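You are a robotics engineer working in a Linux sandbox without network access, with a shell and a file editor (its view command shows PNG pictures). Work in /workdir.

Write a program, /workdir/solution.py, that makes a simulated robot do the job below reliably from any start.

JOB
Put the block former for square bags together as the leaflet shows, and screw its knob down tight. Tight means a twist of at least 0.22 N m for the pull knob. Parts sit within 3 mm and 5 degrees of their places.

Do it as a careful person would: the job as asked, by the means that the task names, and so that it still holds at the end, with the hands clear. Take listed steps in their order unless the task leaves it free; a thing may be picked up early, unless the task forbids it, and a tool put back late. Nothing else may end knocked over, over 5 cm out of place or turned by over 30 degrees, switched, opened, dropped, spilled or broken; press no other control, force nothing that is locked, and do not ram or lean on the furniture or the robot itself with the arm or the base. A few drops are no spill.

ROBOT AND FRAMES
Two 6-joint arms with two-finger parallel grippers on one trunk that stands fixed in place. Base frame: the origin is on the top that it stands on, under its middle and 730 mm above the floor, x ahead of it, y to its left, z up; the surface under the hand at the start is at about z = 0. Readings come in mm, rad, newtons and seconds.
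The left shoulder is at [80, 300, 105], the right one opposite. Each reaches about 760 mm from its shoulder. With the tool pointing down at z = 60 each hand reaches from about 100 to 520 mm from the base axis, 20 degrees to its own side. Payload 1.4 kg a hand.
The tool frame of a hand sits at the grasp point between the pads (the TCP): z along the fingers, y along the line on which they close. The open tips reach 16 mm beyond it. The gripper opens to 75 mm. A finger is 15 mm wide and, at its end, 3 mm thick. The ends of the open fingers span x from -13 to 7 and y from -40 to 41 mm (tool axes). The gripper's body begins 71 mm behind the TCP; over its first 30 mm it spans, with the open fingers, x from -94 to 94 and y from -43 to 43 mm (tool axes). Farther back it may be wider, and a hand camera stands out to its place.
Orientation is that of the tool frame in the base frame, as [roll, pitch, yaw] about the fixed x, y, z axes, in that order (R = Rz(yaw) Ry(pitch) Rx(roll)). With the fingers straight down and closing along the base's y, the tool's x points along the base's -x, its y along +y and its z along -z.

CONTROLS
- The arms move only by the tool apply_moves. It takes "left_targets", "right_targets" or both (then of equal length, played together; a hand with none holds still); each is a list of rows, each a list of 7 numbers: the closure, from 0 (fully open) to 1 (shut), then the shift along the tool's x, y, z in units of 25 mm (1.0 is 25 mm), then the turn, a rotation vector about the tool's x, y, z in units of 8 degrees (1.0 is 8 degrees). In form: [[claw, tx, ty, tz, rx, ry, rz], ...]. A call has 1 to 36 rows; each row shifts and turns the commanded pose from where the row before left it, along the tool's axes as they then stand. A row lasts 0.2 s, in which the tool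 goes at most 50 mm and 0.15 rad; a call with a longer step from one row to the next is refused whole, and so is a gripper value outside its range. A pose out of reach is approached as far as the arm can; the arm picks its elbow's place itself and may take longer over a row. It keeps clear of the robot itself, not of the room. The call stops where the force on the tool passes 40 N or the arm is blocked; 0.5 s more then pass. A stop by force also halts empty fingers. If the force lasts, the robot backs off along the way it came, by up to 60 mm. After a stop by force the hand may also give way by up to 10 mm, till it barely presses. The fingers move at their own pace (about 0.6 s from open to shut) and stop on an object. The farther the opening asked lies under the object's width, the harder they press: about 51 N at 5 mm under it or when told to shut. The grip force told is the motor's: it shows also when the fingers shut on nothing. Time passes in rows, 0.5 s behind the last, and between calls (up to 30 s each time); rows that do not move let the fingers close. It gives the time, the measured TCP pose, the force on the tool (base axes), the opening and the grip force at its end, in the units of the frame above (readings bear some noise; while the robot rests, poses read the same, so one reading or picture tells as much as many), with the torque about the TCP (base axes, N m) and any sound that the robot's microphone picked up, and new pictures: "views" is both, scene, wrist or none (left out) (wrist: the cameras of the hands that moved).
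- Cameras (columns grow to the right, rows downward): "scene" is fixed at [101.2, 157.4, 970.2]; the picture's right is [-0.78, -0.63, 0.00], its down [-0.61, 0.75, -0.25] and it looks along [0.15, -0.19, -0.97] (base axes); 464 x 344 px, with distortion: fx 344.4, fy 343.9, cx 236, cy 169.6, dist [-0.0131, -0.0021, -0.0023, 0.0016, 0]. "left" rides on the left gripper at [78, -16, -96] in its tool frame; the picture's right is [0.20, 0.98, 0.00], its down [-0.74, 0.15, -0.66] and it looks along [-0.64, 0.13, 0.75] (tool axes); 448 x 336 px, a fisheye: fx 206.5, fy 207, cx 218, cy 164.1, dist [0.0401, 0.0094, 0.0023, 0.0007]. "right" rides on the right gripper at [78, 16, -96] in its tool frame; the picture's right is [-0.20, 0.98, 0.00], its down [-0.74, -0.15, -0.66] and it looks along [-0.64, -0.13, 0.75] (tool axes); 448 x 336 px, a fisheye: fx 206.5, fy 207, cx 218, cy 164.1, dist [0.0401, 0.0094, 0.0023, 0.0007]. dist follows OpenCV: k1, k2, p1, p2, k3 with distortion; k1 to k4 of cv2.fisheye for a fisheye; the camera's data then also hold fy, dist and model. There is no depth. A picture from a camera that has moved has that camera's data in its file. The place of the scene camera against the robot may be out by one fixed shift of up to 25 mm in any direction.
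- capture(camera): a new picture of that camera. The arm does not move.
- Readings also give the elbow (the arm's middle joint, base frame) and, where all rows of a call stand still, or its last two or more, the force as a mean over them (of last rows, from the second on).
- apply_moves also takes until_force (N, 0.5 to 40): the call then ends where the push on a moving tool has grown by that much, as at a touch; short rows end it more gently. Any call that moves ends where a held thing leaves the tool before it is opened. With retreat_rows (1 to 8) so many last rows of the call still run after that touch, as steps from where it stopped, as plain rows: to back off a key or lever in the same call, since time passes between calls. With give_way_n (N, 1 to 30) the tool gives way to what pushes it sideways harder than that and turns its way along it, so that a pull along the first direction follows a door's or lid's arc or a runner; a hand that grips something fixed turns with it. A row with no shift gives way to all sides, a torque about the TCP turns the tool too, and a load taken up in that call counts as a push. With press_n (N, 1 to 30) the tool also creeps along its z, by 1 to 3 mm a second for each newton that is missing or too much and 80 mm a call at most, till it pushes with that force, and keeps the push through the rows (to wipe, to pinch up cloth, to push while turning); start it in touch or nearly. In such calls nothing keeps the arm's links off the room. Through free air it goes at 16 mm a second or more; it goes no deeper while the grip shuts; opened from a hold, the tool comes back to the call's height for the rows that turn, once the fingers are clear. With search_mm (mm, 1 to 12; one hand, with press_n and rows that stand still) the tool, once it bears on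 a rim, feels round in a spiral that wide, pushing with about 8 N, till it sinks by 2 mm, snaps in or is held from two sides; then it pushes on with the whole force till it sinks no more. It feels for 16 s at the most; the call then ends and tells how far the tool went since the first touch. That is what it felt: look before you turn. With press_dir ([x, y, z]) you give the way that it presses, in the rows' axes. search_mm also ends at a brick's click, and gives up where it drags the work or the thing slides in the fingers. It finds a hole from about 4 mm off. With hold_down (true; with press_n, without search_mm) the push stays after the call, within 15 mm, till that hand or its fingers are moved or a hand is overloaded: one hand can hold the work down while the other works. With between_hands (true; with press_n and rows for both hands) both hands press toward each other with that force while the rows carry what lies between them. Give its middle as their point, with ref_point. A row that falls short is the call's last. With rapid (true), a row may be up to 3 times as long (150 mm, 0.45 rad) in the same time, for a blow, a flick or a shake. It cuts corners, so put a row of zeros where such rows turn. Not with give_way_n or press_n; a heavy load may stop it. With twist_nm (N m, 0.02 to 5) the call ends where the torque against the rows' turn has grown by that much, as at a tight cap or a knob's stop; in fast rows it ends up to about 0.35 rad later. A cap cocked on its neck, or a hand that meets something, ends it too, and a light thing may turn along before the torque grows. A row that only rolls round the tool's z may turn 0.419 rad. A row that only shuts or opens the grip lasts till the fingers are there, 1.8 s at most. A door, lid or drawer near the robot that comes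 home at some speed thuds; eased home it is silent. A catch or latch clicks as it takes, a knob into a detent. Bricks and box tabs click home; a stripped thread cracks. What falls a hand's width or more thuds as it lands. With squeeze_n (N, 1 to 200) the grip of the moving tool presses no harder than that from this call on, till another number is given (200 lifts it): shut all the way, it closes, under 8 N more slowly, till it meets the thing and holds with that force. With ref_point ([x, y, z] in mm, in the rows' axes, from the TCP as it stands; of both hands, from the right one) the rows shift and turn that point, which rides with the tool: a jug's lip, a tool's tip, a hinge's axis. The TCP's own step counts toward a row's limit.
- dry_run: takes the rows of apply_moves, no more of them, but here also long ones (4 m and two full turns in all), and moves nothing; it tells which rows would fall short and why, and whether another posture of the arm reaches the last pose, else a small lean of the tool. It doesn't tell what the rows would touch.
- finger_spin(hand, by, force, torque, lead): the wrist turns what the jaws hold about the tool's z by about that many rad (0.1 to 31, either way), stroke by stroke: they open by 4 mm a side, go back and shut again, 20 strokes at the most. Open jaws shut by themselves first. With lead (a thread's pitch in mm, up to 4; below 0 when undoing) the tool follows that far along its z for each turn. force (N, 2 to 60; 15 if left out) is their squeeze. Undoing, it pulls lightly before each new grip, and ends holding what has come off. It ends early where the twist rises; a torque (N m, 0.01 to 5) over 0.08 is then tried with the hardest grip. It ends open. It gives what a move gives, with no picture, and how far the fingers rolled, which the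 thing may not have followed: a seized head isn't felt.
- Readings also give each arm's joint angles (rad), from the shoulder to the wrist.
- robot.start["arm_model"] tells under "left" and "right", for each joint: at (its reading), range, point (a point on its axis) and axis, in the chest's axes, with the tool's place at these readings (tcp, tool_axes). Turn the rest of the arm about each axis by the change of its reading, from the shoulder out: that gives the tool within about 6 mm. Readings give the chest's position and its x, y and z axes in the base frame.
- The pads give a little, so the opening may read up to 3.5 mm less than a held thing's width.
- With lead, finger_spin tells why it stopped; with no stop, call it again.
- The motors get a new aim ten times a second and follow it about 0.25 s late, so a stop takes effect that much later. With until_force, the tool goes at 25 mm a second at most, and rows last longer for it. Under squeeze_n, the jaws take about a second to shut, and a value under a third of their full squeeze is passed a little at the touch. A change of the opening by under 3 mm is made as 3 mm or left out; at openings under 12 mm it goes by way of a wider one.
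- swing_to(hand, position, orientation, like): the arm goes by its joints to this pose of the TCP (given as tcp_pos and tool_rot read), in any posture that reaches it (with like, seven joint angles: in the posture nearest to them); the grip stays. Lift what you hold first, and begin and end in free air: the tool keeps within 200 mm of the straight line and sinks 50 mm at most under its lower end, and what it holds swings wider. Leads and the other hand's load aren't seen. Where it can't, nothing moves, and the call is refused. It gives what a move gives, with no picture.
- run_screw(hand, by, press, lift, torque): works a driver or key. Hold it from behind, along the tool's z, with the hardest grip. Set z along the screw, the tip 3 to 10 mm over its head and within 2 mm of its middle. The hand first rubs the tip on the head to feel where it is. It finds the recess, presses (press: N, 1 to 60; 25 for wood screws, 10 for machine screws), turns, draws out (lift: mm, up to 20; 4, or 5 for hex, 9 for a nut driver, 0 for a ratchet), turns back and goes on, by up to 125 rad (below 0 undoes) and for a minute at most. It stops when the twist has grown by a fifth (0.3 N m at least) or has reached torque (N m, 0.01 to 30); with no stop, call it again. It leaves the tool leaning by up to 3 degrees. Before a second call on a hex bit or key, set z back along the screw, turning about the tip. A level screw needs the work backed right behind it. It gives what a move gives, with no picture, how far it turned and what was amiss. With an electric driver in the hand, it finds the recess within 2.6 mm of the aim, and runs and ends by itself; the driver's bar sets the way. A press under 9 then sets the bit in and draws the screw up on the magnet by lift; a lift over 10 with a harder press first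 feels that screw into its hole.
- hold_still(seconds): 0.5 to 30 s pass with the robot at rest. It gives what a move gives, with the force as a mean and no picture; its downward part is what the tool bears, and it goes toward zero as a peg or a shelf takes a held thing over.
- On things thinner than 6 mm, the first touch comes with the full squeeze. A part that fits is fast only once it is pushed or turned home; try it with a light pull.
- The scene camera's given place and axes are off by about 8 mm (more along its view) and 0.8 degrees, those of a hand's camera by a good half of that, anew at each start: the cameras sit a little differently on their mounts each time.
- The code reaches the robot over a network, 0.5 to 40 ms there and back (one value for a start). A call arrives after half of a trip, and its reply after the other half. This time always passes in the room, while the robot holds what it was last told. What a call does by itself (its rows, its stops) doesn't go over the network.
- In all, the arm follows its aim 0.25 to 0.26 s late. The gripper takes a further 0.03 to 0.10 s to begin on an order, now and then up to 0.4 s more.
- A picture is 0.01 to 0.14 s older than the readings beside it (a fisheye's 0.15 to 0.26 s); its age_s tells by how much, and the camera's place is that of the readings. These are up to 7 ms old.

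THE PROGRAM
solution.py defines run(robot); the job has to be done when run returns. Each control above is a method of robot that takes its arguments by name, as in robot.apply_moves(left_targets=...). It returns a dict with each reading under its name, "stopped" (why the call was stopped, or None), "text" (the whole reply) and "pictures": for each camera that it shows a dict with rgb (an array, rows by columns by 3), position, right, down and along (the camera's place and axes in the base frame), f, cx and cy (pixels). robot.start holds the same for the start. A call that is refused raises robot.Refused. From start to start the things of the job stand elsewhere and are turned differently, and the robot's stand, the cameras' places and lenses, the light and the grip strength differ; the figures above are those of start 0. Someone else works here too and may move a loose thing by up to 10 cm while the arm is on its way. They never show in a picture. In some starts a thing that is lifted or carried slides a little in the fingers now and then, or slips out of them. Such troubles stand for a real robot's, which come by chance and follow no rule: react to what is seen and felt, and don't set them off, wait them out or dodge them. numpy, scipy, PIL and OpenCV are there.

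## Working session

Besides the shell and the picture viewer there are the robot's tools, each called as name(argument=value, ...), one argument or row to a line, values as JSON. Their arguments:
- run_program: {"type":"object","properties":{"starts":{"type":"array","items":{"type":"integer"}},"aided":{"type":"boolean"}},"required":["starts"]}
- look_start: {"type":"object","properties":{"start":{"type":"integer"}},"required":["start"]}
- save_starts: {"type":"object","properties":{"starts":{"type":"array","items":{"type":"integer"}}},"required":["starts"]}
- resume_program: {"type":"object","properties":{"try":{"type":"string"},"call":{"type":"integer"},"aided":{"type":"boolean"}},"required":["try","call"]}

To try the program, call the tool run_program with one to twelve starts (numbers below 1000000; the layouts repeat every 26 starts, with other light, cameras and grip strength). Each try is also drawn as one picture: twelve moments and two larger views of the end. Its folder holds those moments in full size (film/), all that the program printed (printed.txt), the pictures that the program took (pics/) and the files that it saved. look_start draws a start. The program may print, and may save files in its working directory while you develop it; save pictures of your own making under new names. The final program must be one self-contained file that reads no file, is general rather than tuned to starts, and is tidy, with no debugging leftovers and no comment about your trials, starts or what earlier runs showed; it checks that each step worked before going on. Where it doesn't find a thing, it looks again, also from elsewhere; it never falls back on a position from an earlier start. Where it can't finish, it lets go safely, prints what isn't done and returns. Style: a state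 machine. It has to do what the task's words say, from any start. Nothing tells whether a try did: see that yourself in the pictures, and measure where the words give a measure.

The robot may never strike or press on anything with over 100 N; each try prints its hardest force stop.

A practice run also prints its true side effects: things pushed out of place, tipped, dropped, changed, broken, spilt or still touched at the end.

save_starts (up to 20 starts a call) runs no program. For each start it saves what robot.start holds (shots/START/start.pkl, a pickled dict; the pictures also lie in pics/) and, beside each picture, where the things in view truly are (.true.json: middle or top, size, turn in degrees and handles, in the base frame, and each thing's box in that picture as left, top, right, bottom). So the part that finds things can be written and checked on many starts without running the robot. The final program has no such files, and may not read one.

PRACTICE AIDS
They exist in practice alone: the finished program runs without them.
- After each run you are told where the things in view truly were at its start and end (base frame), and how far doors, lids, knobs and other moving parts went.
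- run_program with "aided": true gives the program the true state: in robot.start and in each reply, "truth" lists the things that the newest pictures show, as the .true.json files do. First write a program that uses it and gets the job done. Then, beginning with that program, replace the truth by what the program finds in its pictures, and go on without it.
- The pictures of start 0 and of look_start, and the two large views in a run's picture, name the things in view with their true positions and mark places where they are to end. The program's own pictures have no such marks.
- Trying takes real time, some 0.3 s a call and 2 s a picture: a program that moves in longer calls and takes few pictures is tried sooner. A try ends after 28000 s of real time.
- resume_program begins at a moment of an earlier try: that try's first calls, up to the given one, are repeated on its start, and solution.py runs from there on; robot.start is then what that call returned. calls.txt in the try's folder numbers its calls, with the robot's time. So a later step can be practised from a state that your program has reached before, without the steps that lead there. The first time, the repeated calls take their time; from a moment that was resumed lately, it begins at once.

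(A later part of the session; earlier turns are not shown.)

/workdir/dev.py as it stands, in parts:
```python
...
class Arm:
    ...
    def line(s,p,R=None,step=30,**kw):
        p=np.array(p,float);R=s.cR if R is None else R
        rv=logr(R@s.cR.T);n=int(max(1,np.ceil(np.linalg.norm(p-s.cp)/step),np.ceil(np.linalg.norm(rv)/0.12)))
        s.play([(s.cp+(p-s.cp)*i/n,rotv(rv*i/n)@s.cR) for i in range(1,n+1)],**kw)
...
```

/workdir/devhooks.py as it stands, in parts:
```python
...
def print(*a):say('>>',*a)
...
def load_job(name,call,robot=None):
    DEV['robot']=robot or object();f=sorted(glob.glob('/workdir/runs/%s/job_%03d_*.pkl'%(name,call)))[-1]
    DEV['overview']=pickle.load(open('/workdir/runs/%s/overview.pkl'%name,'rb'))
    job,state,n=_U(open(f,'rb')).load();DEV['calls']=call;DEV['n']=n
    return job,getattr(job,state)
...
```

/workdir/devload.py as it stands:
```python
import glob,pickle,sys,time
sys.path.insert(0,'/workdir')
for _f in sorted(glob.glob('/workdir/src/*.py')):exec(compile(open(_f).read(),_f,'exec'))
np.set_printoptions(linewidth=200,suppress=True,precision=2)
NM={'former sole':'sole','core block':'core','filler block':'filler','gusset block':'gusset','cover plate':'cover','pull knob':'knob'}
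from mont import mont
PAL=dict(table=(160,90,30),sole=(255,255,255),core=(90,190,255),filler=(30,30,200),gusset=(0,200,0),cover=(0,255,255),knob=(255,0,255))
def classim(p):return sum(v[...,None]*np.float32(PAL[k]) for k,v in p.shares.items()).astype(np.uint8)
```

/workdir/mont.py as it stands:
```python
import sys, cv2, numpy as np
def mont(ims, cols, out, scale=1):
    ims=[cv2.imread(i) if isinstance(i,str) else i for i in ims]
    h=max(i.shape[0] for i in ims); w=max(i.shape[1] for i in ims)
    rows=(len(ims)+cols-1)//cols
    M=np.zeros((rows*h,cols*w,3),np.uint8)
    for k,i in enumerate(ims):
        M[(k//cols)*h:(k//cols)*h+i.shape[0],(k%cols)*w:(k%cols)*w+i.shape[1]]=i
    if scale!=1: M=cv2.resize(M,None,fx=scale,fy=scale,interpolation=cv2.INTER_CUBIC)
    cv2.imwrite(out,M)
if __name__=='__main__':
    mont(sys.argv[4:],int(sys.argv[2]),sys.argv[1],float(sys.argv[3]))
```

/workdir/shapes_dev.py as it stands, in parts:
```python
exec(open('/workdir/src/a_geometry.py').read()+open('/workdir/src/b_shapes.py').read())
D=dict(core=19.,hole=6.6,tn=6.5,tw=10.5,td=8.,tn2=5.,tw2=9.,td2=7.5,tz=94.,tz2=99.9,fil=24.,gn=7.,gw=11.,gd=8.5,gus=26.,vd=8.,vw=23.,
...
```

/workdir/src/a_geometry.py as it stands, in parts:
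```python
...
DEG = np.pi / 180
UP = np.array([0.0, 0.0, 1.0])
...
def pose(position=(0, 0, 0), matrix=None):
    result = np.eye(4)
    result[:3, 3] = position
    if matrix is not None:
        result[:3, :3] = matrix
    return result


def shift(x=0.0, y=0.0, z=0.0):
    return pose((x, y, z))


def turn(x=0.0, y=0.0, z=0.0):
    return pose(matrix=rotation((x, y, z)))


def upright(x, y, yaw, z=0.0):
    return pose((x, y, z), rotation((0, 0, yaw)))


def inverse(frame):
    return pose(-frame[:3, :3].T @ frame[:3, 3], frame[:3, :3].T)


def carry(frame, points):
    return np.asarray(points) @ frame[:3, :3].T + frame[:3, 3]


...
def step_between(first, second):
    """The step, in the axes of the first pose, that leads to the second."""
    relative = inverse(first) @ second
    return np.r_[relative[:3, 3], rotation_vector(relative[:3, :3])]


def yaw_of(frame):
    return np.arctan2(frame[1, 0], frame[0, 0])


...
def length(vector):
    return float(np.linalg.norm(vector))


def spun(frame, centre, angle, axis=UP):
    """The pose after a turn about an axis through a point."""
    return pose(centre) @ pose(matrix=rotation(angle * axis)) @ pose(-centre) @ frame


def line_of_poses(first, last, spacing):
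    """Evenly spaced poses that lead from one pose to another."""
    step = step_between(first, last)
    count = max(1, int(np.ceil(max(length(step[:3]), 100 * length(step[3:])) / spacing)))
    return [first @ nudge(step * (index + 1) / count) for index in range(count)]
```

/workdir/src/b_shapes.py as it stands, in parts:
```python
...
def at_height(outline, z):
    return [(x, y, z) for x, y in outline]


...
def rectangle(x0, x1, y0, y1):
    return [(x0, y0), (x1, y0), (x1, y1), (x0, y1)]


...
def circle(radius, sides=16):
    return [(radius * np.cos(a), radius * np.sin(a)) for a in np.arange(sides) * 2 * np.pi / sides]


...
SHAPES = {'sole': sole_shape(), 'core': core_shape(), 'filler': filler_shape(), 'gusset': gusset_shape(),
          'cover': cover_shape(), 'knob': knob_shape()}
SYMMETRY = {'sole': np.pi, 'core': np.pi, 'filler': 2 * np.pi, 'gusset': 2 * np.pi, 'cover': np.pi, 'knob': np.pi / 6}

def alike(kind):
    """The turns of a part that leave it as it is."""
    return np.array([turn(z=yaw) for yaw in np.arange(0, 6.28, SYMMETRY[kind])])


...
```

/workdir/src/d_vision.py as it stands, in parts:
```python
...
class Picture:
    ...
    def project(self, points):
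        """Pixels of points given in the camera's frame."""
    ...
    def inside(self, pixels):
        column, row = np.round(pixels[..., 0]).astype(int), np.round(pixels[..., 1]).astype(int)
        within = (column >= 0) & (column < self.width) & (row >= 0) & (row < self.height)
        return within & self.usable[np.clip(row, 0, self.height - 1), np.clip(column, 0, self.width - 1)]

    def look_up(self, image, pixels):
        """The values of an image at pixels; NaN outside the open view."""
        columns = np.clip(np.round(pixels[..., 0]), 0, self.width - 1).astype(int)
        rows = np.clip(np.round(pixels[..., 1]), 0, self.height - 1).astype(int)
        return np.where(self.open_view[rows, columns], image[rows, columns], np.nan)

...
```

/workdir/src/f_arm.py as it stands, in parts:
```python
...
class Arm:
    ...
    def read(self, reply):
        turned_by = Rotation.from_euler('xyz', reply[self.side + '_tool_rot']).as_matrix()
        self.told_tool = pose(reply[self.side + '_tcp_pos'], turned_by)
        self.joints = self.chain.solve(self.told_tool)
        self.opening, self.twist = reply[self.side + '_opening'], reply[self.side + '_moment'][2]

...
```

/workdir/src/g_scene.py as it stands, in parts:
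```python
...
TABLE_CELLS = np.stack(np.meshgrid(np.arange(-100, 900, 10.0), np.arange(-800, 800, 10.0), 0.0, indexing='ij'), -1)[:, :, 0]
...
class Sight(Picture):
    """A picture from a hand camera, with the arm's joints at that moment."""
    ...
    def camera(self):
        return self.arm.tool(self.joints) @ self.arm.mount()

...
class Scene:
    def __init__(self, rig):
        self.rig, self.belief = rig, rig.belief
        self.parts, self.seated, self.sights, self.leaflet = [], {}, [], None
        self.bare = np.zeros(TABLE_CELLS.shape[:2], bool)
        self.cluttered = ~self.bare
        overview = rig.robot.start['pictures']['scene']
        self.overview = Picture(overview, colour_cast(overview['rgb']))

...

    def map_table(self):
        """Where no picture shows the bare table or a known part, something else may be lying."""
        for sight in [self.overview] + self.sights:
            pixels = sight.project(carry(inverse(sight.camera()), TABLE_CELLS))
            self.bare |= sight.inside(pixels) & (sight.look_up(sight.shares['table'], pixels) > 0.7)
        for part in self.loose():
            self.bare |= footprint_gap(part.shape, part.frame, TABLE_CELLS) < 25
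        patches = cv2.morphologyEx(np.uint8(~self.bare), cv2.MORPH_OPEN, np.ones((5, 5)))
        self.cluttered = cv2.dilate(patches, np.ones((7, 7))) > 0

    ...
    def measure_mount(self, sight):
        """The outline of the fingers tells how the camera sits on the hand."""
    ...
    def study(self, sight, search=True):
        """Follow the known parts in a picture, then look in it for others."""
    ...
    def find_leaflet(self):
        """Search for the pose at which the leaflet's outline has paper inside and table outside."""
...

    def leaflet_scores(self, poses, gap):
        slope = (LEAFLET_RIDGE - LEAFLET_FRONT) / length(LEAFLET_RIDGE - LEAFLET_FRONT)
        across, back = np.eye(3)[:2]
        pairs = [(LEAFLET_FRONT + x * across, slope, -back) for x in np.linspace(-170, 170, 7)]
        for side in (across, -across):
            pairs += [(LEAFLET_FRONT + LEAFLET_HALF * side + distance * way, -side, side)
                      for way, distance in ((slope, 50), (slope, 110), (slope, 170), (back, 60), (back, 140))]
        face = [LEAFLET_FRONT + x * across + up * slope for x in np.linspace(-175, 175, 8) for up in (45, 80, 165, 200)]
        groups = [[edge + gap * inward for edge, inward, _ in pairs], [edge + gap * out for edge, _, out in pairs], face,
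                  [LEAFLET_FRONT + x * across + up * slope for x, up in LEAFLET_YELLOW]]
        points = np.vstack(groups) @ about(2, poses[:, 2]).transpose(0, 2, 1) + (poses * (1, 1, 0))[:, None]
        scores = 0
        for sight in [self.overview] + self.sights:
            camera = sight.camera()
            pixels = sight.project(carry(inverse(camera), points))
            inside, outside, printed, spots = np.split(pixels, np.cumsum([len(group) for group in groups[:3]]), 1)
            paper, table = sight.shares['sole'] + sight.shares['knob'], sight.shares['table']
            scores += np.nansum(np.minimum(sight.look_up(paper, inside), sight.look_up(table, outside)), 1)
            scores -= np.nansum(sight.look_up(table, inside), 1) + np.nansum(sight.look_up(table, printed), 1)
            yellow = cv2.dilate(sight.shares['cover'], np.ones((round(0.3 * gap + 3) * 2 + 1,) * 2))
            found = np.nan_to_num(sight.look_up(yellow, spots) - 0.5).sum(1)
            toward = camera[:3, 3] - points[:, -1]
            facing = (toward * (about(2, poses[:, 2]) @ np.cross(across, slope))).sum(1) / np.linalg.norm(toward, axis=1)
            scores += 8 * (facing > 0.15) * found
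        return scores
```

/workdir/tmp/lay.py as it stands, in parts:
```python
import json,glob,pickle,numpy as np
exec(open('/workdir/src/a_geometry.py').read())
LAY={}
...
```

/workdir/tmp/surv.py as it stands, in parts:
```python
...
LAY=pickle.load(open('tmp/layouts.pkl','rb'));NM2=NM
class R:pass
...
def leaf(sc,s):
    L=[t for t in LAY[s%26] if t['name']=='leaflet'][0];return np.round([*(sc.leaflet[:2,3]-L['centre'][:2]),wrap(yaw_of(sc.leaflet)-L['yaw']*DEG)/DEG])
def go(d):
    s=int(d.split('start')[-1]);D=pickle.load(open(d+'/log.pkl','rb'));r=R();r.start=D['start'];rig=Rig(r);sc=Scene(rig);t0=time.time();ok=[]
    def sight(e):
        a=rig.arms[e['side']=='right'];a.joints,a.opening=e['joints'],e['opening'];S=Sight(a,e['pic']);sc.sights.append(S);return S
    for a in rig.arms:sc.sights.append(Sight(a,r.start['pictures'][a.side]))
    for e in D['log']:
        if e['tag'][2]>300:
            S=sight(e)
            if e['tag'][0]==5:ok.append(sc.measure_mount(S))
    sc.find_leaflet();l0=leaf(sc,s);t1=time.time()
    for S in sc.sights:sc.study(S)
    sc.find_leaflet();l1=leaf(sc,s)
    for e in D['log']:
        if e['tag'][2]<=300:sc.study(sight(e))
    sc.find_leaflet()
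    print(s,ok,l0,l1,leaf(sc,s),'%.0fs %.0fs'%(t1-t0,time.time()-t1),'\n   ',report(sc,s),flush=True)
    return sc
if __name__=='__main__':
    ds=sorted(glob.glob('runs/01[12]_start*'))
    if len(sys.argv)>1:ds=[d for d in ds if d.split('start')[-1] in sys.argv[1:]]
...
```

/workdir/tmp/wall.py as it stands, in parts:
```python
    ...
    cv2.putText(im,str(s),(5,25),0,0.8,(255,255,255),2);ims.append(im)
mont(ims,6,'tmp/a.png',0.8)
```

```bash
cd /workdir && for f in runs/023_start*/log.txt; do awk -v n=$f '/ est /{e=$0; sub(/.* est /,"",e)} /stopped [-0-9.]* mm over/{sub(/.*>> the /,""); printf "%s %s %s | %s\n", substr(n,15,2), $1, $3, e} /STATE start_thread/{printf "%s knob - | %s\n", substr(n,15,2), e}' $f; done | tr -s ' ' | sort -k2,2 -s | cut -c1-110
```

```text
29 core 113.8 | [ 0.3 -0. 117.2] yaw -0.1 | true [ -0.8 0.3 114. ] yaw -1 tilt 0
29 core 2.3 | [ 0.1 0.3 116.7] yaw -0.3 | true [ -1.7 0.6 113. ] yaw 0 tilt 0
30 core 1.5 | [ -0.3 -0.5 116.4] yaw -0.1 | true [ 0.9 -1. 114. ] yaw 0 tilt 0
32 core 1.2 | [ -0.2 -0.5 116.3] yaw -0.1 | true [ -2. 0.1 114. ] yaw 0 tilt 0
37 core 1.2 | [ -0.2 -0.1 116.8] yaw -0.1 | true [ -1.9 0.5 114. ] yaw -1 tilt 0
39 core 1.2 | [ 0.1 -0.3 115.2] yaw 0.5 | true [ 0.1 -1. 113. ] yaw 0 tilt 0
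40 core 1.4 | [ 0.1 0.5 117.9] yaw 0.0 | true [ 1.4 0.1 115. ] yaw 0 tilt 0
41 core 1.0 | [ 0.1 0.5 117.6] yaw -0.0 | true [ -0.9 0.3 115. ] yaw 0 tilt 0
42 core 1.2 | [ 0.1 0.1 115.8] yaw -0.0 | true [ -1.8 0.6 113. ] yaw 0 tilt 0
43 core 0.6 | [ -0.4 0. 116.1] yaw -0.1 | true [ -1.3 -0.4 113. ] yaw 0 tilt 0
44 core 111.2 | [ 0.5 0.4 116.8] yaw -0.1 | true [ -1.7 1.1 113. ] yaw 0 tilt 1
44 core 1.4 | [ -0.3 -0.2 116.7] yaw 0.2 | true [ -2.1 0.3 113. ] yaw 0 tilt 0
29 cover 1.2 | [-0.3 -0.1 79.4] yaw 0.2 | true [-0.1 -0.6 80. ] yaw 0 tilt 1
30 cover 0.6 | [ 0.2 0.1 79.3] yaw 0.1 | true [ 1.2 -0.1 79. ] yaw 1 tilt 0
37 cover 0.4 | [ 0.3 0.1 78.7] yaw 0.0 | true [-0.4 -1.1 79. ] yaw 0 tilt 0
39 cover -0.2 | [ 0.1 -0.3 79.1] yaw 0.2 | true [ 1.2 -0.1 79. ] yaw 1 tilt 0
40 cover -0.1 | [ 0.3 -0.5 78.3] yaw -0.0 | true [ 1.1 -1.1 79. ] yaw 0 tilt 0
41 cover 8.5 | [-0.5 -0.6 78.9] yaw 0.1 | true [-0.5 -1.2 79. ] yaw 0 tilt 0
41 cover -0.1 | [-0.3 -0.4 79.6] yaw 0.1 | true [-0.1 -0.4 80. ] yaw 0 tilt 0
44 cover 0.7 | [-0.7 0.1 79.4] yaw -0.4 | true [-1.2 -0.7 80. ] yaw 0 tilt 0
29 filler 101.3 | [ 36.1 0.3 104.6] yaw 0.0 | true [ 35.4 0.2 103. ] yaw 0 tilt 0
29 filler 1.2 | [ 37.1 -0.1 103.4] yaw -0.3 | true [ 35.9 -1.1 102.1] yaw 0 tilt 0
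29 filler 1.6 | [-36.4 -0.3 103.3] yaw 0.1 | true [-35.4 -0.3 102. ] yaw 1 tilt 0
30 filler 0.7 | [ 37.1 0.2 104.1] yaw -0.0 | true [ 36. -0.4 103. ] yaw 0 tilt 0
30 filler 1.1 | [-36.6 0. 103.8] yaw 0.5 | true [-36.8 -0.8 103.1] yaw 0 tilt 0
32 filler 1.0 | [-36.5 0.7 105.2] yaw 0.6 | true [-35. 0.2 103. ] yaw 1 tilt 0
32 filler 100.8 | [ 37.5 0.1 104.3] yaw -0.3 | true [ 36.9 -0.3 103. ] yaw 0 tilt 0
32 filler 1.0 | [ 37.2 -0.3 104.2] yaw -0.4 | true [ 36.9 -0.3 103. ] yaw 0 tilt 0
37 filler 0.6 | [-36.2 0.6 105.5] yaw -0.1 | true [-37. 0.2 105. ] yaw 0 tilt 0
37 filler 7.4 | [ 37.2 0.1 103.3] yaw 0.1 | true [ 35.9 1.5 102.1] yaw 0 tilt 0
39 filler 0.5 | [ 36.4 -0.3 102.9] yaw -0.3 | true [ 36.1 -0.4 101. ] yaw 0 tilt 0
39 filler 0.1 | [-36.9 -0.4 103.7] yaw 0.2 | true [-35.8 -0.8 104.1] yaw 1 tilt 0
40 filler 101.4 | [ 36.8 0.6 102.8] yaw 0.2 | true [ 36.2 0.8 102. ] yaw 0 tilt 1
40 filler -0.6 | [ 36.4 -0.2 104.1] yaw -0.0 | true [ 35.6 0. 102.9] yaw 0 tilt 1
40 filler 100.8 | [-36.5 0.2 103.1] yaw -0.1 | true [-35.7 0.3 102.1] yaw -1 tilt 0
40 filler 0.5 | [-36.5 -0.7 103.5] yaw -0.3 | true [-35.6 -1. 102.2] yaw -1 tilt 0
41 filler 1.1 | [-36.9 0. 103.1] yaw -0.0 | true [-35.1 -0.5 101. ] yaw -1 tilt 0
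41 filler 0.8 | [ 36.2 -0.2 104.3] yaw -0.3 | true [ 36.9 -0.3 103. ] yaw 0 tilt 0
42 filler 1.0 | [ 36.7 -0.1 104. ] yaw 0.1 | true [ 36. -0.4 102.1] yaw 0 tilt 0
42 filler 101.6 | [-37.1 -0.7 103.5] yaw 0.1 | true [-37.9 -1.4 102.9] yaw 0 tilt 0
42 filler 101.8 | [-36.8 0.3 104. ] yaw 0.2 | true [-37.5 0.5 102.9] yaw 0 tilt 0
42 filler 0.7 | [-36.7 -0. 103.5] yaw 0.1 | true [-36.9 -0.7 102.8] yaw 0 tilt 0
43 filler 1.0 | [ 36.7 0.2 104.2] yaw -0.1 | true [ 36.6 -1.1 103. ] yaw -1 tilt 0
43 filler 0.2 | [-37.1 -0. 103.9] yaw -0.1 | true [-36.4 -0.5 103. ] yaw 0 tilt 0
44 filler 100.6 | [ 37.1 0.1 105. ] yaw 0.0 | true [ 35.3 -0.1 104. ] yaw 0 tilt 0
44 filler 0.4 | [ 37. -0.7 103.6] yaw -0.4 | true [ 36. -0.5 102.1] yaw 0 tilt 0
44 filler 0.5 | [-36.8 0.3 105.5] yaw 0.0 | true [-36.6 -0.4 104.9] yaw 1 tilt 0
29 gusset 101.8 | [ 22.7 -0.7 103.4] yaw -0.3 | true [ 22.4 -1.9 102. ] yaw -1 tilt 0
29 gusset 1.5 | [ 23.1 0. 102.6] yaw -0.2 | true [ 22.6 -0.7 101. ] yaw 0 tilt 0
29 gusset 1.1 | [ 22.4 0.3 102.7] yaw -0.2 | true [ 23.5 1. 101.9] yaw 0 tilt 0
30 gusset 101.0 | [ 23.5 -0.3 104.3] yaw 0.4 | true [ 22.6 0.2 103.9] yaw 1 tilt 0
30 gusset 0.8 | [ 22.8 -0.2 104.2] yaw 0.4 | true [ 22.7 0.1 103.8] yaw 1 tilt 1
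30 gusset 1.2 | [ 22.8 -0.1 103.9] yaw 0.1 | true [ 21.6 -0.9 103.1] yaw 1 tilt 0
37 gusset 5.8 | [ 23.6 0.2 103.6] yaw 0.2 | true [ 23.9 -0.4 102.9] yaw 1 tilt 0
37 gusset 100.7 | [ 23.7 -0.5 102.8] yaw -0.3 | true [ 23.4 -2. 102.7] yaw -2 tilt 1
37 gusset 101.3 | [ 23.2 -0.2 104.1] yaw -0.3 | true [ 22.7 -1.1 103.8] yaw -1 tilt 1
37 gusset 31.3 | [ 23.3 -0.1 104.3] yaw 0.2 | true [ 22.7 -1.2 103.8] yaw 0 tilt 1
39 gusset 10.4 | [ 21.8 0.4 104.2] yaw -0.6 | true [ 20.9 -0.2 102. ] yaw -1 tilt 0
39 gusset 100.9 | [ 23.4 0.2 104.5] yaw -0.1 | true [ 23.2 0.2 103.9] yaw -1 tilt 0
39 gusset 0.4 | [ 22.5 0.3 105.1] yaw -0.2 | true [ 22.2 1.4 104. ] yaw 0 tilt 1
40 gusset 4.7 | [ 22.3 0.6 104.7] yaw -0.5 | true [ 22.1 1.5 104. ] yaw 0 tilt 0
40 gusset 0.5 | [ 23. -0.1 102.8] yaw -0.1 | true [ 22.7 -1.1 101.8] yaw -1 tilt 0
41 gusset 102.1 | [ 22.8 -0.1 102.7] yaw 0.0 | true [ 21.4 -14.2 100.9] yaw -12 tilt 1
41 gusset 0.1 | [ 23.3 0.3 103.5] yaw -0.2 | true [ 23.8 0. 102.9] yaw -1 tilt 0
41 gusset 0.9 | [ 22.7 -0.2 103.6] yaw -0.1 | true [ 22.7 -0.5 102.9] yaw 0 tilt 0
42 gusset 1.2 | [ 23. -0.1 103.6] yaw 0.3 | true [ 23.4 0. 102.1] yaw 0 tilt 0
42 gusset 1.1 | [ 23.2 -0.1 103.8] yaw -0.1 | true [ 24.4 0.8 102.9] yaw 0 tilt 0
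43 gusset 0.4 | [ 22.9 -0.1 104.6] yaw -0.2 | true [ 22.7 0.3 104. ] yaw 0 tilt 0
43 gusset 1.9 | [ 23.1 0.1 104.2] yaw -0.2 | true [ 23.6 -1.3 102. ] yaw -1 tilt 0
44 gusset 98.4 | [ 22.3 0.1 104.7] yaw -0.3 | true [ 22.6 0.7 103.9] yaw 0 tilt 0
44 gusset 98.2 | [ 23. 0.1 103.9] yaw -0.0 | true [ 22.4 0.2 103.8] yaw 0 tilt 0
44 gusset -0.3 | [ 22.7 -0.4 103.4] yaw -0.2 | true [ 23. -1.8 102.7] yaw -1 tilt 0
44 gusset 5.1 | [ 22.1 -0.3 104.3] yaw 0.4 | true [ 21.4 -0.2 103.2] yaw 1 tilt 1
29 knob - | [ 0.2 -0.1 33.5] yaw -1.1 | true [ 1.2 0.6 33. ] yaw -38 tilt 2
30 knob - | [ 0.1 -0.6 34.7] yaw 0.7 | true [ 0. -0.1 35. ] yaw -47 tilt 3
37 knob - | [-0.6 0.2 33.7] yaw -29.9 | true [-0.8 1.2 33. ] yaw -15 tilt 2
39 knob - | [ 0.7 -0.3 35. ] yaw -30.8 | true [ 1.9 -0.1 35. ] yaw 21 tilt 2
39 knob - | [ 0.3 -0.3 35.2] yaw -30.4 | true [ 0.9 -1.1 36. ] yaw 27 tilt 2
40 knob - | [ 0.1 0.6 35.4] yaw 59.0 | true [ 0. 1.2 35. ] yaw 55 tilt 3
41 knob - | [ 0.6 -0.5 33.8] yaw -61.0 | true [ 1.8 -0.7 34. ] yaw -10 tilt 2
```

```bash
cd /workdir && awk '/look 38 /,/look 49 /' runs/023_start41/log.txt | cut -c1-230
```

```text
[192 t331] look 38 r fil= s0.88 c0.94 u1, cor= s0.93 c0.85 u0, fil= s0.84 c0.65 u1, gus s0.84 c0.92 u5 
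[192 t331] STATE plan
[192 t331] >> the right hand takes the gusset to its seat
[192 t331] STATE approach
[195 t337] look 39 r fil= s0.87 c0.93 u4, gus s0.92 c0.99 u3, cor= s0.96 c0.91 u1, sol= s0.56 c0.83 u1, fil= s0.90 c0.80 u2 
[195 t337] STATE grasp
[197 t341]   creep True 2 -0.9,3.5,-0.1 -0.2,1.7,-0.6
[198 t342] look 40 r fil= s0.84 c0.94 u1, gus s0.91 c0.98 u0, cor= s0.96 c0.91 u1, sol= s0.68 c0.73 u3, fil= s0.95 c0.76 u0 
[202 t347]   creep True 4 0.2,0.7,1.7 0.7,0.2,-0.8 0.5,-0.8,-0.6 -0,-0.4,0.2
[205 t351]   creep True 2 -0.9,-0.1,-0.1 -1.4,-0.1,-0.5
[206 t351] look 41 r gus* s0.80 c0.92 u1, fil= s0.83 c0.95 u12, cor= s0.96 c0.85 u3, sol= s0.65 c0.71 u2, gus s0.90 c0.95 u2 
[206 t351] STATE bring
[208 t357] look 42 r gus* s0.87 c0.93 u0, fil= s0.90 c0.63 u1 est [ 28.2 -60.2 132.7] yaw 1.3 | true [ 28.3 -61.2 131.8] yaw 1 tilt 4
[210 t359] look 43 r gus* s0.87 c0.94 u0, fil= s0.94 c0.59 u5 est [ 23.2 -59.4 114.1] yaw 0.3 | true [ 23.6 -59.2 112.7] yaw 0 tilt 0
[210 t359] STATE align
[211 t362]   creep True 1 -1.6,0.8,-5.4
[214 t368]   settle miss 0.6 1.6,0.8,-2.2 -1.3,-1.2,-1.6 -0.3,0.5,-1.2
[215 t369] look 44 r gus* s0.86 c0.94 u0, cor= FAIL s0.28 c0.78 u10, fil= FAIL s0.20 c0.47 u5 est [ 22.8  -0.1 102.7] yaw 0.0 | true [ 21.4 -14.2 100.9] yaw -12 tilt 1
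[215 t369] STATE insert
[217 t372]   creep False 4 0.3,-0,3.9 0.3,0.4,8.8
[217 t372] >> the gusset stopped 102.1 mm over its seat
[217 t372] STATE try_again
[218 t373]   creep True 1 -0.1,1.6,1.6
[218 t373] STATE bring
[220 t376] look 45 r gus* s0.87 c0.94 u0, fil= s0.92 c0.64 u9 est [ 11.  -73.4 131.3] yaw -11.1 | true [ 11.6 -73.5 129.6] yaw -12 tilt 2
[222 t378] look 46 r gus* s0.87 c0.92 u0, fil= s0.91 c0.55 u3 est [ 19.6 -60.6 113.3] yaw -0.3 | true [ 20.4 -61.  111.7] yaw -1 tilt 2
[222 t378] STATE align
[223 t381]   creep True 1 -0,-0.2,1.4
[225 t386]   settle miss 0.4 -0.8,-0.5,-0 -0.3,0.2,0.3
[226 t386] look 47 r gus* s0.90 c0.93 u0, cor= s0.94 c0.92 u1, fil= s0.89 c0.84 u1 est [ 23.7   0.9 103.7] yaw -0.1 | true [ 24.1   1.  102.9] yaw 0 tilt 0
[227 t389]   settle miss 0.5 -0.4,0.2,-0.4
[228 t390] look 48 r gus* s0.90 c0.92 u0, cor= s0.94 c0.91 u0, fil= s0.89 c0.85 u0 est [ 23.3   0.3 103.5] yaw -0.2 | true [ 23.8   0.  102.9] yaw -1 tilt 0
[228 t390] STATE insert
[232 t396]   creep True 4 -0.4,0.2,0.9 -0.1,-0.2,2.7 -0.1,-0.1,3.5 -0.6,0.2,2.2
[240 t406]   creep False 8 -0.6,0.5,-0.5 -0.7,0.8,-0.4 -1,0.7,0.1 -1.1,0.6,-1.1 0.9,0.5,1.7 0.2,0.6,3.2 -0.3,0.6,2.3 -0.7,0.7,6.4
[240 t406] >> the gusset stopped 0.1 mm over its seat
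[240 t406] STATE release
[244 t411] look 49 r fil= s0.80 c0.86 u1, cor= s0.95 c0.90 u1, fil= s0.81 c0.67 u1, gus s0.89 c0.97 u7, gus= s0.87 c0.87 u0 
```

```bash
cd /workdir && cat > tmp/j2.py <<'E'
exec(open('/workdir/devload.py').read());exec(open('/workdir/devhooks.py').read());print=builtins.print
for r in sys.argv[1:]:
    print(r)
    for f in sorted(glob.glob('runs/%s/job_*_plan.pkl'%r))[-4:]:
        J,_=load_job(r,int(f.split('job_')[1][:3]));S=J.scene.seated
        print('  ',f.split('job_')[1][:3],' '.join('%s(%.1f,%.1f,%.1f|%.1f)'%(p.kind[:3],*(lambda s:(*s[:3],s[5]/DEG))(step_between(S['sole'].frame@SEATS[n].place,p.frame))) for n,p in S.items() if n!='sole'))
E
OMP_NUM_THREADS=1 python3 tmp/j2.py 023_start41 023_start30 023_start37 023_start40; grep -h -o 'sol=[^,]*' runs/023_start41/log.txt | tr '\n' ';'
```

```text
023_start41
   192 cor(-1.5,0.4,0.4|-0.4) fil(0.7,-0.8,0.2|-0.4) fil(-0.8,0.3,0.1|-0.8)
   244 cor(-1.8,0.5,0.4|4.6) fil(1.3,2.4,0.2|4.8) fil(-1.0,3.5,0.4|5.2) gus(-0.6,5.7,-0.2|5.8)
   286 cor(-1.7,0.4,0.5|4.6) fil(1.9,2.4,0.5|5.0) fil(-0.9,3.5,0.3|5.6) gus(-0.5,5.8,-0.4|6.1) gus(2.8,4.7,-0.3|5.5)
   339 cor(-1.6,0.6,0.6|6.1) fil(1.6,3.4,0.7|6.6) fil(-0.9,4.4,0.4|7.7) gus(-0.7,7.1,-0.3|7.4) gus(2.1,5.9,-0.0|5.8) cov(-2.0,0.4,-0.4|5.3)
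023_start30
   238 cor(0.1,-1.0,0.3|1.1) fil(0.3,-0.8,-0.0|1.6) fil(-3.1,2.7,-0.3|1.2)
   293 cor(0.3,-1.1,0.4|1.0) fil(1.2,-0.5,0.3|1.3) fil(-2.3,2.5,-0.2|1.1) gus(2.3,-0.6,-0.6|1.0)
   352 cor(0.6,-0.5,0.4|-1.0) fil(1.4,-1.3,0.3|-1.0) fil(-1.2,0.2,0.0|-0.9) gus(1.6,-2.1,-0.6|-0.9) gus(0.5,-0.2,-0.6|-1.1)
   390 cor(0.6,-0.4,0.5|-1.0) fil(1.3,-1.2,0.4|-1.3) fil(-1.5,0.2,0.1|-1.1) gus(1.4,-2.2,-0.4|-1.1) gus(-0.6,-0.2,-0.5|-1.3) cov(0.1,0.2,-0.8|-0.5)
023_start37
   250 cor(-0.6,1.0,0.4|-0.8) fil(0.7,-1.4,0.4|-1.1) fil(1.2,-0.1,-0.1|-0.3) gus(1.5,-1.8,-0.2|-0.5)
   386 cor(0.1,1.5,0.5|0.0) fil(-0.0,-1.4,0.4|-0.2) fil(1.4,1.4,0.1|0.6) gus(0.8,-1.5,-0.3|0.3) gus(2.9,2.5,-0.4|0.6)
   425 cor(0.2,1.5,0.5|0.3) fil(-0.3,-1.8,0.6|1.5) fil(0.8,1.4,0.2|0.9) gus(1.0,-2.2,0.1|-1.4) gus(0.4,2.6,-0.2|0.8) cov(-0.3,2.0,-0.4|0.2)
   449 cor(0.6,1.4,0.5|0.0) fil(-0.7,-2.0,0.6|1.1) fil(1.6,1.2,0.2|0.2) gus(0.6,-2.5,0.1|-1.8) gus(1.8,2.2,-0.2|-0.3) cov(0.3,1.7,-0.4|-0.4)
023_start40
   289 cor(-0.1,0.5,0.6|-0.1) fil(0.3,0.4,0.6|0.3) fil(-0.7,-0.5,0.0|-0.2) gus(-0.3,-0.8,-0.4|-0.2)
   314 cor(-0.1,0.5,0.6|-0.0) fil(0.5,0.5,0.6|-0.3) fil(-0.5,-0.6,0.1|-0.3) gus(-0.0,-0.8,-0.3|-0.2)
   353 cor(-0.2,1.5,0.4|0.3) fil(1.3,1.7,0.5|-0.6) fil(-0.2,-1.4,-0.1|0.2) gus(-0.1,-1.7,-0.5|0.1) gus(1.6,2.1,-0.2|-0.0)
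   390 cor(-0.2,1.5,0.4|0.4) fil(1.3,1.5,0.6|0.1) fil(-0.1,-1.4,0.0|0.2) gus(-0.3,-1.7,-0.3|-0.4) gus(1.5,1.7,-0.1|0.0) cov(-0.6,1.7,-0.7|0.7)
sol= s0.68 c0.97 u2 ;sol= s0.87 c0.96 u1 est [  1.4 -59.2 143.9] yaw 0.5 | true [ -0.2 -58.7 142. ] yaw 0 tilt 0;sol= s0.86 c0.96 u1 est [  2.4 -58.6 121.1] yaw 0.3 | true [ -0.2 -58.7 119. ] yaw 0 tilt 1;sol= s0.86 c0.96 u2 est [ -1.1   0.7 116.7] yaw -0.7 | true [ -1.9   0.5 114. ] yaw -1 tilt 0;sol= s0.87 c0.97 u0 est [  0.1   0.5 117.6] yaw -0.0 | true [ -0.9   0.3 115. ] yaw 0 tilt 0;sol= s0.77 c0.81 u1 ;sol= s0.70 c0.67 u2 est [-32.5  58.8 119.3] yaw -0.1 | true [-29.8  58.  117. ] yaw -1 tilt 2;sol= s0.64 c0.73 u1 est [-34.4  58.7 111.2] yaw -0.0 | true [-31.8  58.4 110. ] yaw -1 tilt 0;sol= s0.80 c0.80 u0 est [-36.   -0.5 104.6] yaw -0.2 | true [-34.2  -0.8 103. ] yaw -1 tilt 0;sol= s0.81 c0.80 u0 est [-36.9   0.  103.1] yaw -0.0 | true [-35.1  -0.5 101. ] yaw -1 tilt 0;sol= s0.77 c0.41 u2 ;sol= s0.90 c0.88 u5 ;sol= s0.56 c0.83 u1;sol= s0.68 c0.73 u3;sol= s0.65 c0.71 u2;sol= FAIL s0.50 c-0.43 u1;sol= FAIL s0.68 c-0.94 u1;sol= FAIL s0.74 c-0.69 u2;sol= FAIL s0.76 c0.28 u1;sol= s0.72 c0.32 u1;sol= s0.77 c0.35 u0;sol= s0.74 c0.31 u1;sol= FAIL s0.17 c-0.10 u1;sol= FAIL s0.16 c-0.24 u2;sol= FAIL s0.36 c-0.19 u2;
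```

```bash
cd /workdir && cp -r src tmp/src_023 && python3 - <<'E'
import re
def sub(f,a,b,n=1):
    s=open(f).read();assert s.count(a)>=1,(f,a);assert n==0 or s.count(a)==n,(f,a,s.count(a));open(f,'w').write(s.replace(a,b))
s=open('src/a_geometry.py').read();open('src/a_geometry.py','w').write(s[:s.index('\n\ndef line_of_poses')])
f='src/b_shapes.py'
sub(f,'''def alike(kind):
    """The turns of a part that leave it as it is."""
    return np.array([turn(z=yaw) for yaw in np.arange(0, 6.28, SYMMETRY[kind])])
''','''# The directions in a part that point down when it stands, or lies fallen, on the table
UNDERSIDES = {'sole': [-UP, (0, 0.985, 0.174)], 'core': [-UP, (0, 1, 0), (1, 0, 0), (0.874, 0.486, 0)],
              'filler': [-UP, (0, 1, 0), (1, 0, 0), (-1, 0, 0)], 'gusset': [-UP, (0, 1, 0), (1, 0, 0), (-1, 0, 0)],
              'cover': [-UP], 'knob': [-UP, UP, (0.966, 0.259, 0), (0.884, 0.237, -0.403)]}


@functools.lru_cache(maxsize=None)
def alike(kind):
    """The turns of a part that leave it as it is; the blocks and the cover are the same either way up."""
    turns = [turn(z=yaw) for yaw in np.arange(0, 6.28, SYMMETRY[kind])]
    flips = [spun(each, SHAPES[kind].centre, np.pi, np.eye(3)[0]) for each in turns if kind not in ('sole', 'knob')]
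    return np.array(turns + flips)


def laid(kind, frame, underside):
    """A pose, tipped about the part's middle and lowered until that side rests on the table."""
    shape, down = SHAPES[kind], frame[:3, :3] @ underside
    axis = np.cross(down, -UP) + (1e-9, 0, 0)
    frame = spun(frame, carry(frame, shape.centre), np.arctan2(length(axis), -down[2]), axis / length(axis))
    return shift(z=-carry(frame, np.vstack(shape.corners))[:, 2].min()) @ frame


def at_rest(kind, frame):
    """The nearest pose in which a part can rest on the table."""
    undersides = np.vstack([alike(kind)[:, :3, :3] @ underside for underside in UNDERSIDES[kind]])
    return laid(kind, frame, undersides[(undersides @ frame[2, :3]).argmin()])


@functools.lru_cache(maxsize=None)
def resting_poses(kind, spacing):
    """For each way to rest, standing first: the poses round the origin, so many degrees apart."""
    result = []
    for underside in UNDERSIDES[kind]:
        frame = laid(kind, pose(-SHAPES[kind].centre), underside)
        repeats = np.sum(alike(kind)[:, :3, :3] @ underside @ underside > 0.99)
        result.append(np.array([turn(z=yaw * DEG) @ frame for yaw in np.arange(0, 360 / repeats, spacing)]))
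    return result


def is_standing(frame):
    return abs(frame[2, 2]) > 0.95
''')
E
cat > tmp/t1.py <<'E'
exec(open('/workdir/devload.py').read())
for k in SHAPES:
    print(k,[(len(r),carry(r[0],SHAPES[k].centre).round(1).tolist(),int((carry(r[0],np.vstack(SHAPES[k].corners))[:,2]<0.25).sum())) for r in resting_poses(k,15)])
E
python3 tmp/t1.py
```

```text
sole [(12, [0.0, 0.0, 62.5], 4), (24, [0.0, 0.0, 14.8], 5)]
core [(12, [0.0, 0.0, 50.0], 24), (12, [0.0, 0.0, 25.0], 12), (12, [0.0, 0.0, 27.0], 4), (24, [0.0, 0.0, 28.8], 6)]
filler [(24, [0.0, 0.0, 50.0], 16), (24, [0.0, 0.0, 25.0], 8), (12, [0.0, 0.0, 16.0], 4), (12, [0.0, 0.0, 16.0], 8)]
gusset [(24, [0.0, 0.0, 50.0], 18), (24, [0.0, 0.0, 25.0], 8), (12, [0.0, 0.0, 13.0], 8), (12, [0.0, 0.0, 13.0], 8)]
cover [(12, [0.0, 0.0, 6.0], 16)]
knob [(2, [0.0, 0.0, 17.5], 16), (2, [0.0, 0.0, 17.5], 12), (24, [0.0, 0.0, 18.4], 4), (24, [0.0, 0.0, 17.0], 1)]
```

```bash
cd /workdir && cat > tmp/w2.py <<'E'
exec(open('/workdir/tmp/surv.py').read().split("if __name__")[0])
def go(s):
    r=R();r.start=pickle.load(open(f'shots/{s}/start.pkl','rb'));rig=Rig(r);sc=Scene(rig)
    for a in rig.arms:sc.sights.append(Sight(a,r.start['pictures'][a.side]))
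    sc.find_leaflet();L=[t for t in LAY[s%26] if t['name']=='leaflet'][0]
    F=upright(*L['centre'][:2],L['yaw']*DEG)
    print(s,leaf(sc,s),L['centre'][:2],L['yaw'],[np.round(r.start[a.side+'_tcp_pos']).tolist() for a in rig.arms],'to wall',[round(96-carry(inverse(F),p)[1]) for a in rig.arms for p in(a.chain.base,a.told_tool[:3,3])],flush=True)
from multiprocessing import Pool
Pool(2).map(go,range(26),1)
E
OMP_NUM_THREADS=1 python3 tmp/w2.py | sort -n
```

```text
0 [ 6. 52. -7.] [661.0, -37.0] -89.0 [[397.0, 294.0, 116.0], [397.0, -295.0, 124.0]] to wall [691, 354, 701, 364]
1 [-1. -1. -1.] [649.0, -30.0] -91.0 [[397.0, 295.0, 114.0], [398.0, -294.0, 122.0]] to wall [691, 353, 680, 342]
2 [-14.  23.  -1.] [650.0, 63.0] -84.0 [[398.0, 294.0, 127.0], [399.0, -296.0, 122.0]] to wall [658, 323, 721, 384]
3 [  2. -17.   2.] [637.0, 156.0] -94.0 [[398.0, 294.0, 115.0], [398.0, -294.0, 122.0]] to wall [682, 345, 640, 304]
4 [-20.  59.  -8.] [617.0, 82.0] -43.0 [[307.0, 295.0, 143.0], [398.0, -295.0, 122.0]] to wall [316, 152, 755, 521]
5 [-13.  -1.  -0.] [538.0, -15.0] -141.0 [[398.0, 294.0, 112.0], [299.0, -242.0, 125.0]] to wall [642, 425, 175, 70]
6 [-18.  31.   5.] [653.0, -20.0] -89.0 [[398.0, 295.0, 116.0], [398.0, -295.0, 122.0]] to wall [683, 346, 694, 355]
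7 [-9. 49. -3.] [636.0, -9.0] -88.0 [[398.0, 295.0, 114.0], [398.0, -295.0, 122.0]] to wall [661, 323, 682, 344]
8 [-3. 64.  2.] [646.0, -29.0] -91.0 [[397.0, 294.0, 115.0], [399.0, -294.0, 122.0]] to wall [688, 350, 677, 339]
9 [ 7. 12. -1.] [652.0, -202.0] -95.0 [[398.0, 295.0, 115.0], [398.0, -295.0, 122.0]] to wall [730, 392, 677, 341]
10 [ 3.  1. -1.] [462.0, -261.0] -134.0 [[397.0, 295.0, 118.0], [300.0, -243.0, 126.0]] to wall [775, 529, 358, 226]
11 [30. 37. -0.] [625.0, 25.0] -88.0 [[397.0, 294.0, 120.0], [397.0, -294.0, 126.0]] to wall [651, 314, 672, 335]
12 [35. 16. -4.] [609.0, 39.0] -131.0 [[398.0, 294.0, 117.0], [387.0, -218.0, 124.0]] to wall [682, 423, 288, 95]
13 [ 2. 40. -2.] [653.0, -45.0] -93.0 [[398.0, 295.0, 118.0], [398.0, -295.0, 124.0]] to wall [706, 369, 675, 337]
14 [ 2.  0. -2.] [482.0, -241.0] -134.0 [[397.0, 295.0, 117.0], [299.0, -242.0, 125.0]] to wall [775, 529, 359, 227]
15 [ 3. -3.  0.] [594.0, 53.0] -87.0 [[398.0, 295.0, 115.0], [398.0, -294.0, 122.0]] to wall [616, 279, 648, 310]
16 [23. 31. -3.] [597.0, -132.0] -133.0 [[398.0, 294.0, 117.0], [306.0, -295.0, 125.0]] to wall [783, 532, 374, 198]
17 [ 9.  6. -1.] [598.0, -34.0] -139.0 [[398.0, 295.0, 118.0], [306.0, -295.0, 125.0]] to wall [701, 476, 248, 91]
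18 [ -8. -15.   1.] [636.0, 202.0] -97.0 [[398.0, 296.0, 122.0], [398.0, -294.0, 122.0]] to wall [680, 344, 607, 272]
19 [29. 34.  3.] [622.0, 56.0] -144.0 [[397.0, 294.0, 121.0], [388.0, -220.0, 119.0]] to wall [624, 421, 138, 10]
20 [ 6. -7.  5.] [595.0, 115.0] -94.0 [[397.0, 295.0, 107.0], [398.0, -295.0, 121.0]] to wall [643, 306, 601, 264]
21 [-18.  -1.   1.] [622.0, -58.0] -89.0 [[397.0, 294.0, 114.0], [398.0, -294.0, 122.0]] to wall [651, 315, 662, 325]
22 [-11.  33.  -2.] [639.0, -18.0] -93.0 [[398.0, 294.0, 114.0], [398.0, -295.0, 122.0]] to wall [691, 353, 659, 322]
23 [11. 18.  1.] [660.0, 56.0] -93.0 [[398.0, 294.0, 115.0], [398.0, -295.0, 122.0]] to wall [708, 370, 677, 339]
24 [26. 32.  5.] [699.0, -9.0] -40.0 [[398.0, 294.0, 114.0], [398.0, -294.0, 122.0]] to wall [270, 57, 730, 508]
25 [51.  0.  2.] [479.0, -334.0] -177.0 [[397.0, 294.0, 117.0], [388.0, -220.0, 124.0]] to wall [751, 727, 152, 215]
```

```bash
cd /workdir && python3 - <<'E'
def sub(f,a,b,n=1):
    s=open(f).read();assert s.count(a)>=1,(f,a);assert n==0 or s.count(a)==n,(f,a,s.count(a));open(f,'w').write(s.replace(a,b))
open('tmp/ed.py','w').write('''def sub(f,a,b,n=1):
    s=open(f).read();assert s.count(a)>=1,(f,a);assert n==0 or s.count(a)==n,(f,a,s.count(a));open(f,'w').write(s.replace(a,b))
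def between(f,a,b,new):
    s=open(f).read();assert s.count(a)==1,(f,a,s.count(a));i=s.index(a);j=s.index(b,i+1) if b else len(s);open(f,'w').write(s[:i]+new+s[j:])
''')
f='src/g_scene.py'
sub(f,'''    def leaflet_scores(self''','''    def find_wall(self):
        """The wall rises behind the leaflet, on the nearest line beyond which no table top is seen."""
        table = TABLE_CELLS[cv2.morphologyEx(np.uint8(self.table_seen()), cv2.MORPH_OPEN, np.ones((3, 3))) > 0]
        walls = [self.leaflet @ turn(z=angle * DEG) @ shift(y=depth) for angle in range(-14, 15, 2) for depth in range(60, 200, 8)]
        self.wall = min(walls, key=lambda wall: length(wall[:3, 3] - self.leaflet[:3, 3])
                        + np.sum((table - wall[:3, 3]) @ wall[:3, 1] > 0))

    def leaflet_scores(self''')
sub(f,'''    def map_table(self):
        """Where no picture shows the bare table or a known part, something else may be lying."""
        for sight in [self.overview] + self.sights:
            pixels = sight.project(carry(inverse(sight.camera()), TABLE_CELLS))
            self.bare |= sight.inside(pixels) & (sight.look_up(sight.shares['table'], pixels) > 0.7)
''','''    def table_seen(self):
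        seen = np.zeros(TABLE_CELLS.shape[:2], bool)
        for sight in [self.overview] + self.sights:
            pixels = sight.project(carry(inverse(sight.camera()), TABLE_CELLS))
            seen |= sight.inside(pixels) & (sight.look_up(sight.shares['table'], pixels) > 0.7)
        return seen

    def map_table(self):
        """Where no picture shows the bare table or a known part, something else may be lying."""
        self.bare |= self.table_seen()
''')
sub(f,"self.parts, self.seated, self.sights, self.leaflet = [], {}, [], None","self.parts, self.seated, self.sights = [], {}, []\n        self.leaflet, self.wall, self.shaken = None, None, False")
E
cat > tmp/w3.py <<'E'
exec(open('/workdir/tmp/surv.py').read().split("if __name__")[0])
px=lambda p:(int((800-p[1])/10*3),int((900-p[0])/10*3))
def go(d):
    s=int(d.split('start')[-1]);D=pickle.load(open(d+'/log.pkl','rb'));r=R();r.start=D['start'];rig=Rig(r);sc=Scene(rig)
    def sight(e):
        a=rig.arms[e['side']=='right'];a.joints,a.opening=e['joints'],e['opening'];S=Sight(a,e['pic']);sc.sights.append(S);return S
    for a in rig.arms:sc.sights.append(Sight(a,r.start['pictures'][a.side]))
    for e in D['log']:
        if e['tag'][2]>300 and e['tag'][0]>0:
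            S=sight(e)
            if e['tag'][0]==5:sc.measure_mount(S)
    sc.find_leaflet()
    for S in sc.sights:sc.study(S)
    sc.find_leaflet();sc.find_wall();W=[sc.wall];m0=sc.table_seen()
    for e in D['log']:
        if not(e['tag'][2]>300 and e['tag'][0]>0):sc.study(sight(e))
    sc.find_leaflet();sc.find_wall();W.append(sc.wall)
    im=np.zeros(m0.shape+(3,),np.uint8);im[sc.table_seen()]=(90,50,0);im[m0]=(200,120,40);im=cv2.resize(im[::-1,::-1],None,fx=3,fy=3,interpolation=0)
    for w,c in zip(W,((0,0,255),(0,255,0))):cv2.line(im,px(carry(w,(-900,0,0))),px(carry(w,(900,0,0))),c)
    for b in((60,300),(60,-300),(0,0)):cv2.circle(im,px(b),10,(255,255,255),1)
    cv2.polylines(im,[np.int32([px(p) for p in carry(sc.leaflet,at_height(rectangle(-210,210,-96,96),0))])],True,(0,255,255))
    cv2.putText(im,str(s),(5,25),0,0.8,(255,255,255),2)
    print(s,leaf(sc,s),[(round(yaw_of(w)/DEG),[round(-carry(inverse(w),a.chain.base)[1]) for a in rig.arms]) for w in W],flush=True)
    return im
from multiprocessing import Pool
mont(Pool(2).map(go,sorted(glob.glob('runs/01[12]_start*')),1),4,'tmp/a.png',0.8)
E
OMP_NUM_THREADS=1 python3 tmp/w3.py | sort -n
```

```text
0 [2. 5. 1.] [(-89, [711, 725]), (-90, [727, 727])]
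4 [  3. -12.  -1.] [(-48, [391, 791]), (-50, [407, 791])]
5 [-5.  3.  2.] [(-132, [707, 302]), (-132, [708, 302])]
7 [-5. -2. -1.] [(-91, [738, 724]), (-89, [723, 730])]
8 [  5. -10.  -1.] [(-89, [735, 742]), (-90, [747, 746])]
10 [ 6. 12.  2.] [(-135, [812, 386]), (-134, [815, 399])]
12 [-6. -5.  0.] [(-127, [682, 323]), (-133, [703, 296])]
14 [ 1.  0. -1.] [(-135, [805, 383]), (-135, [813, 391])]
16 [11. 19. -1.] [(-126, [755, 407]), (-130, [778, 395])]
17 [ -7. -14.  -1.] [(-130, [746, 361]), (-132, [759, 358])]
19 [ 5. -6. -1.] [(-133, [760, 348]), (-135, [764, 338])]
20 [-11.   5.   2.] [(-89, [661, 672]), (-88, [667, 684])]
21 [-6.  3.  1.] [(-89, [711, 719]), (-88, [724, 744])]
24 [-7. 13.  1.] [(-53, [439, 802]), (-53, [439, 803])]
25 [48.  0. -0.] [(-167, [810, 226]), (-169, [802, 212])]
```

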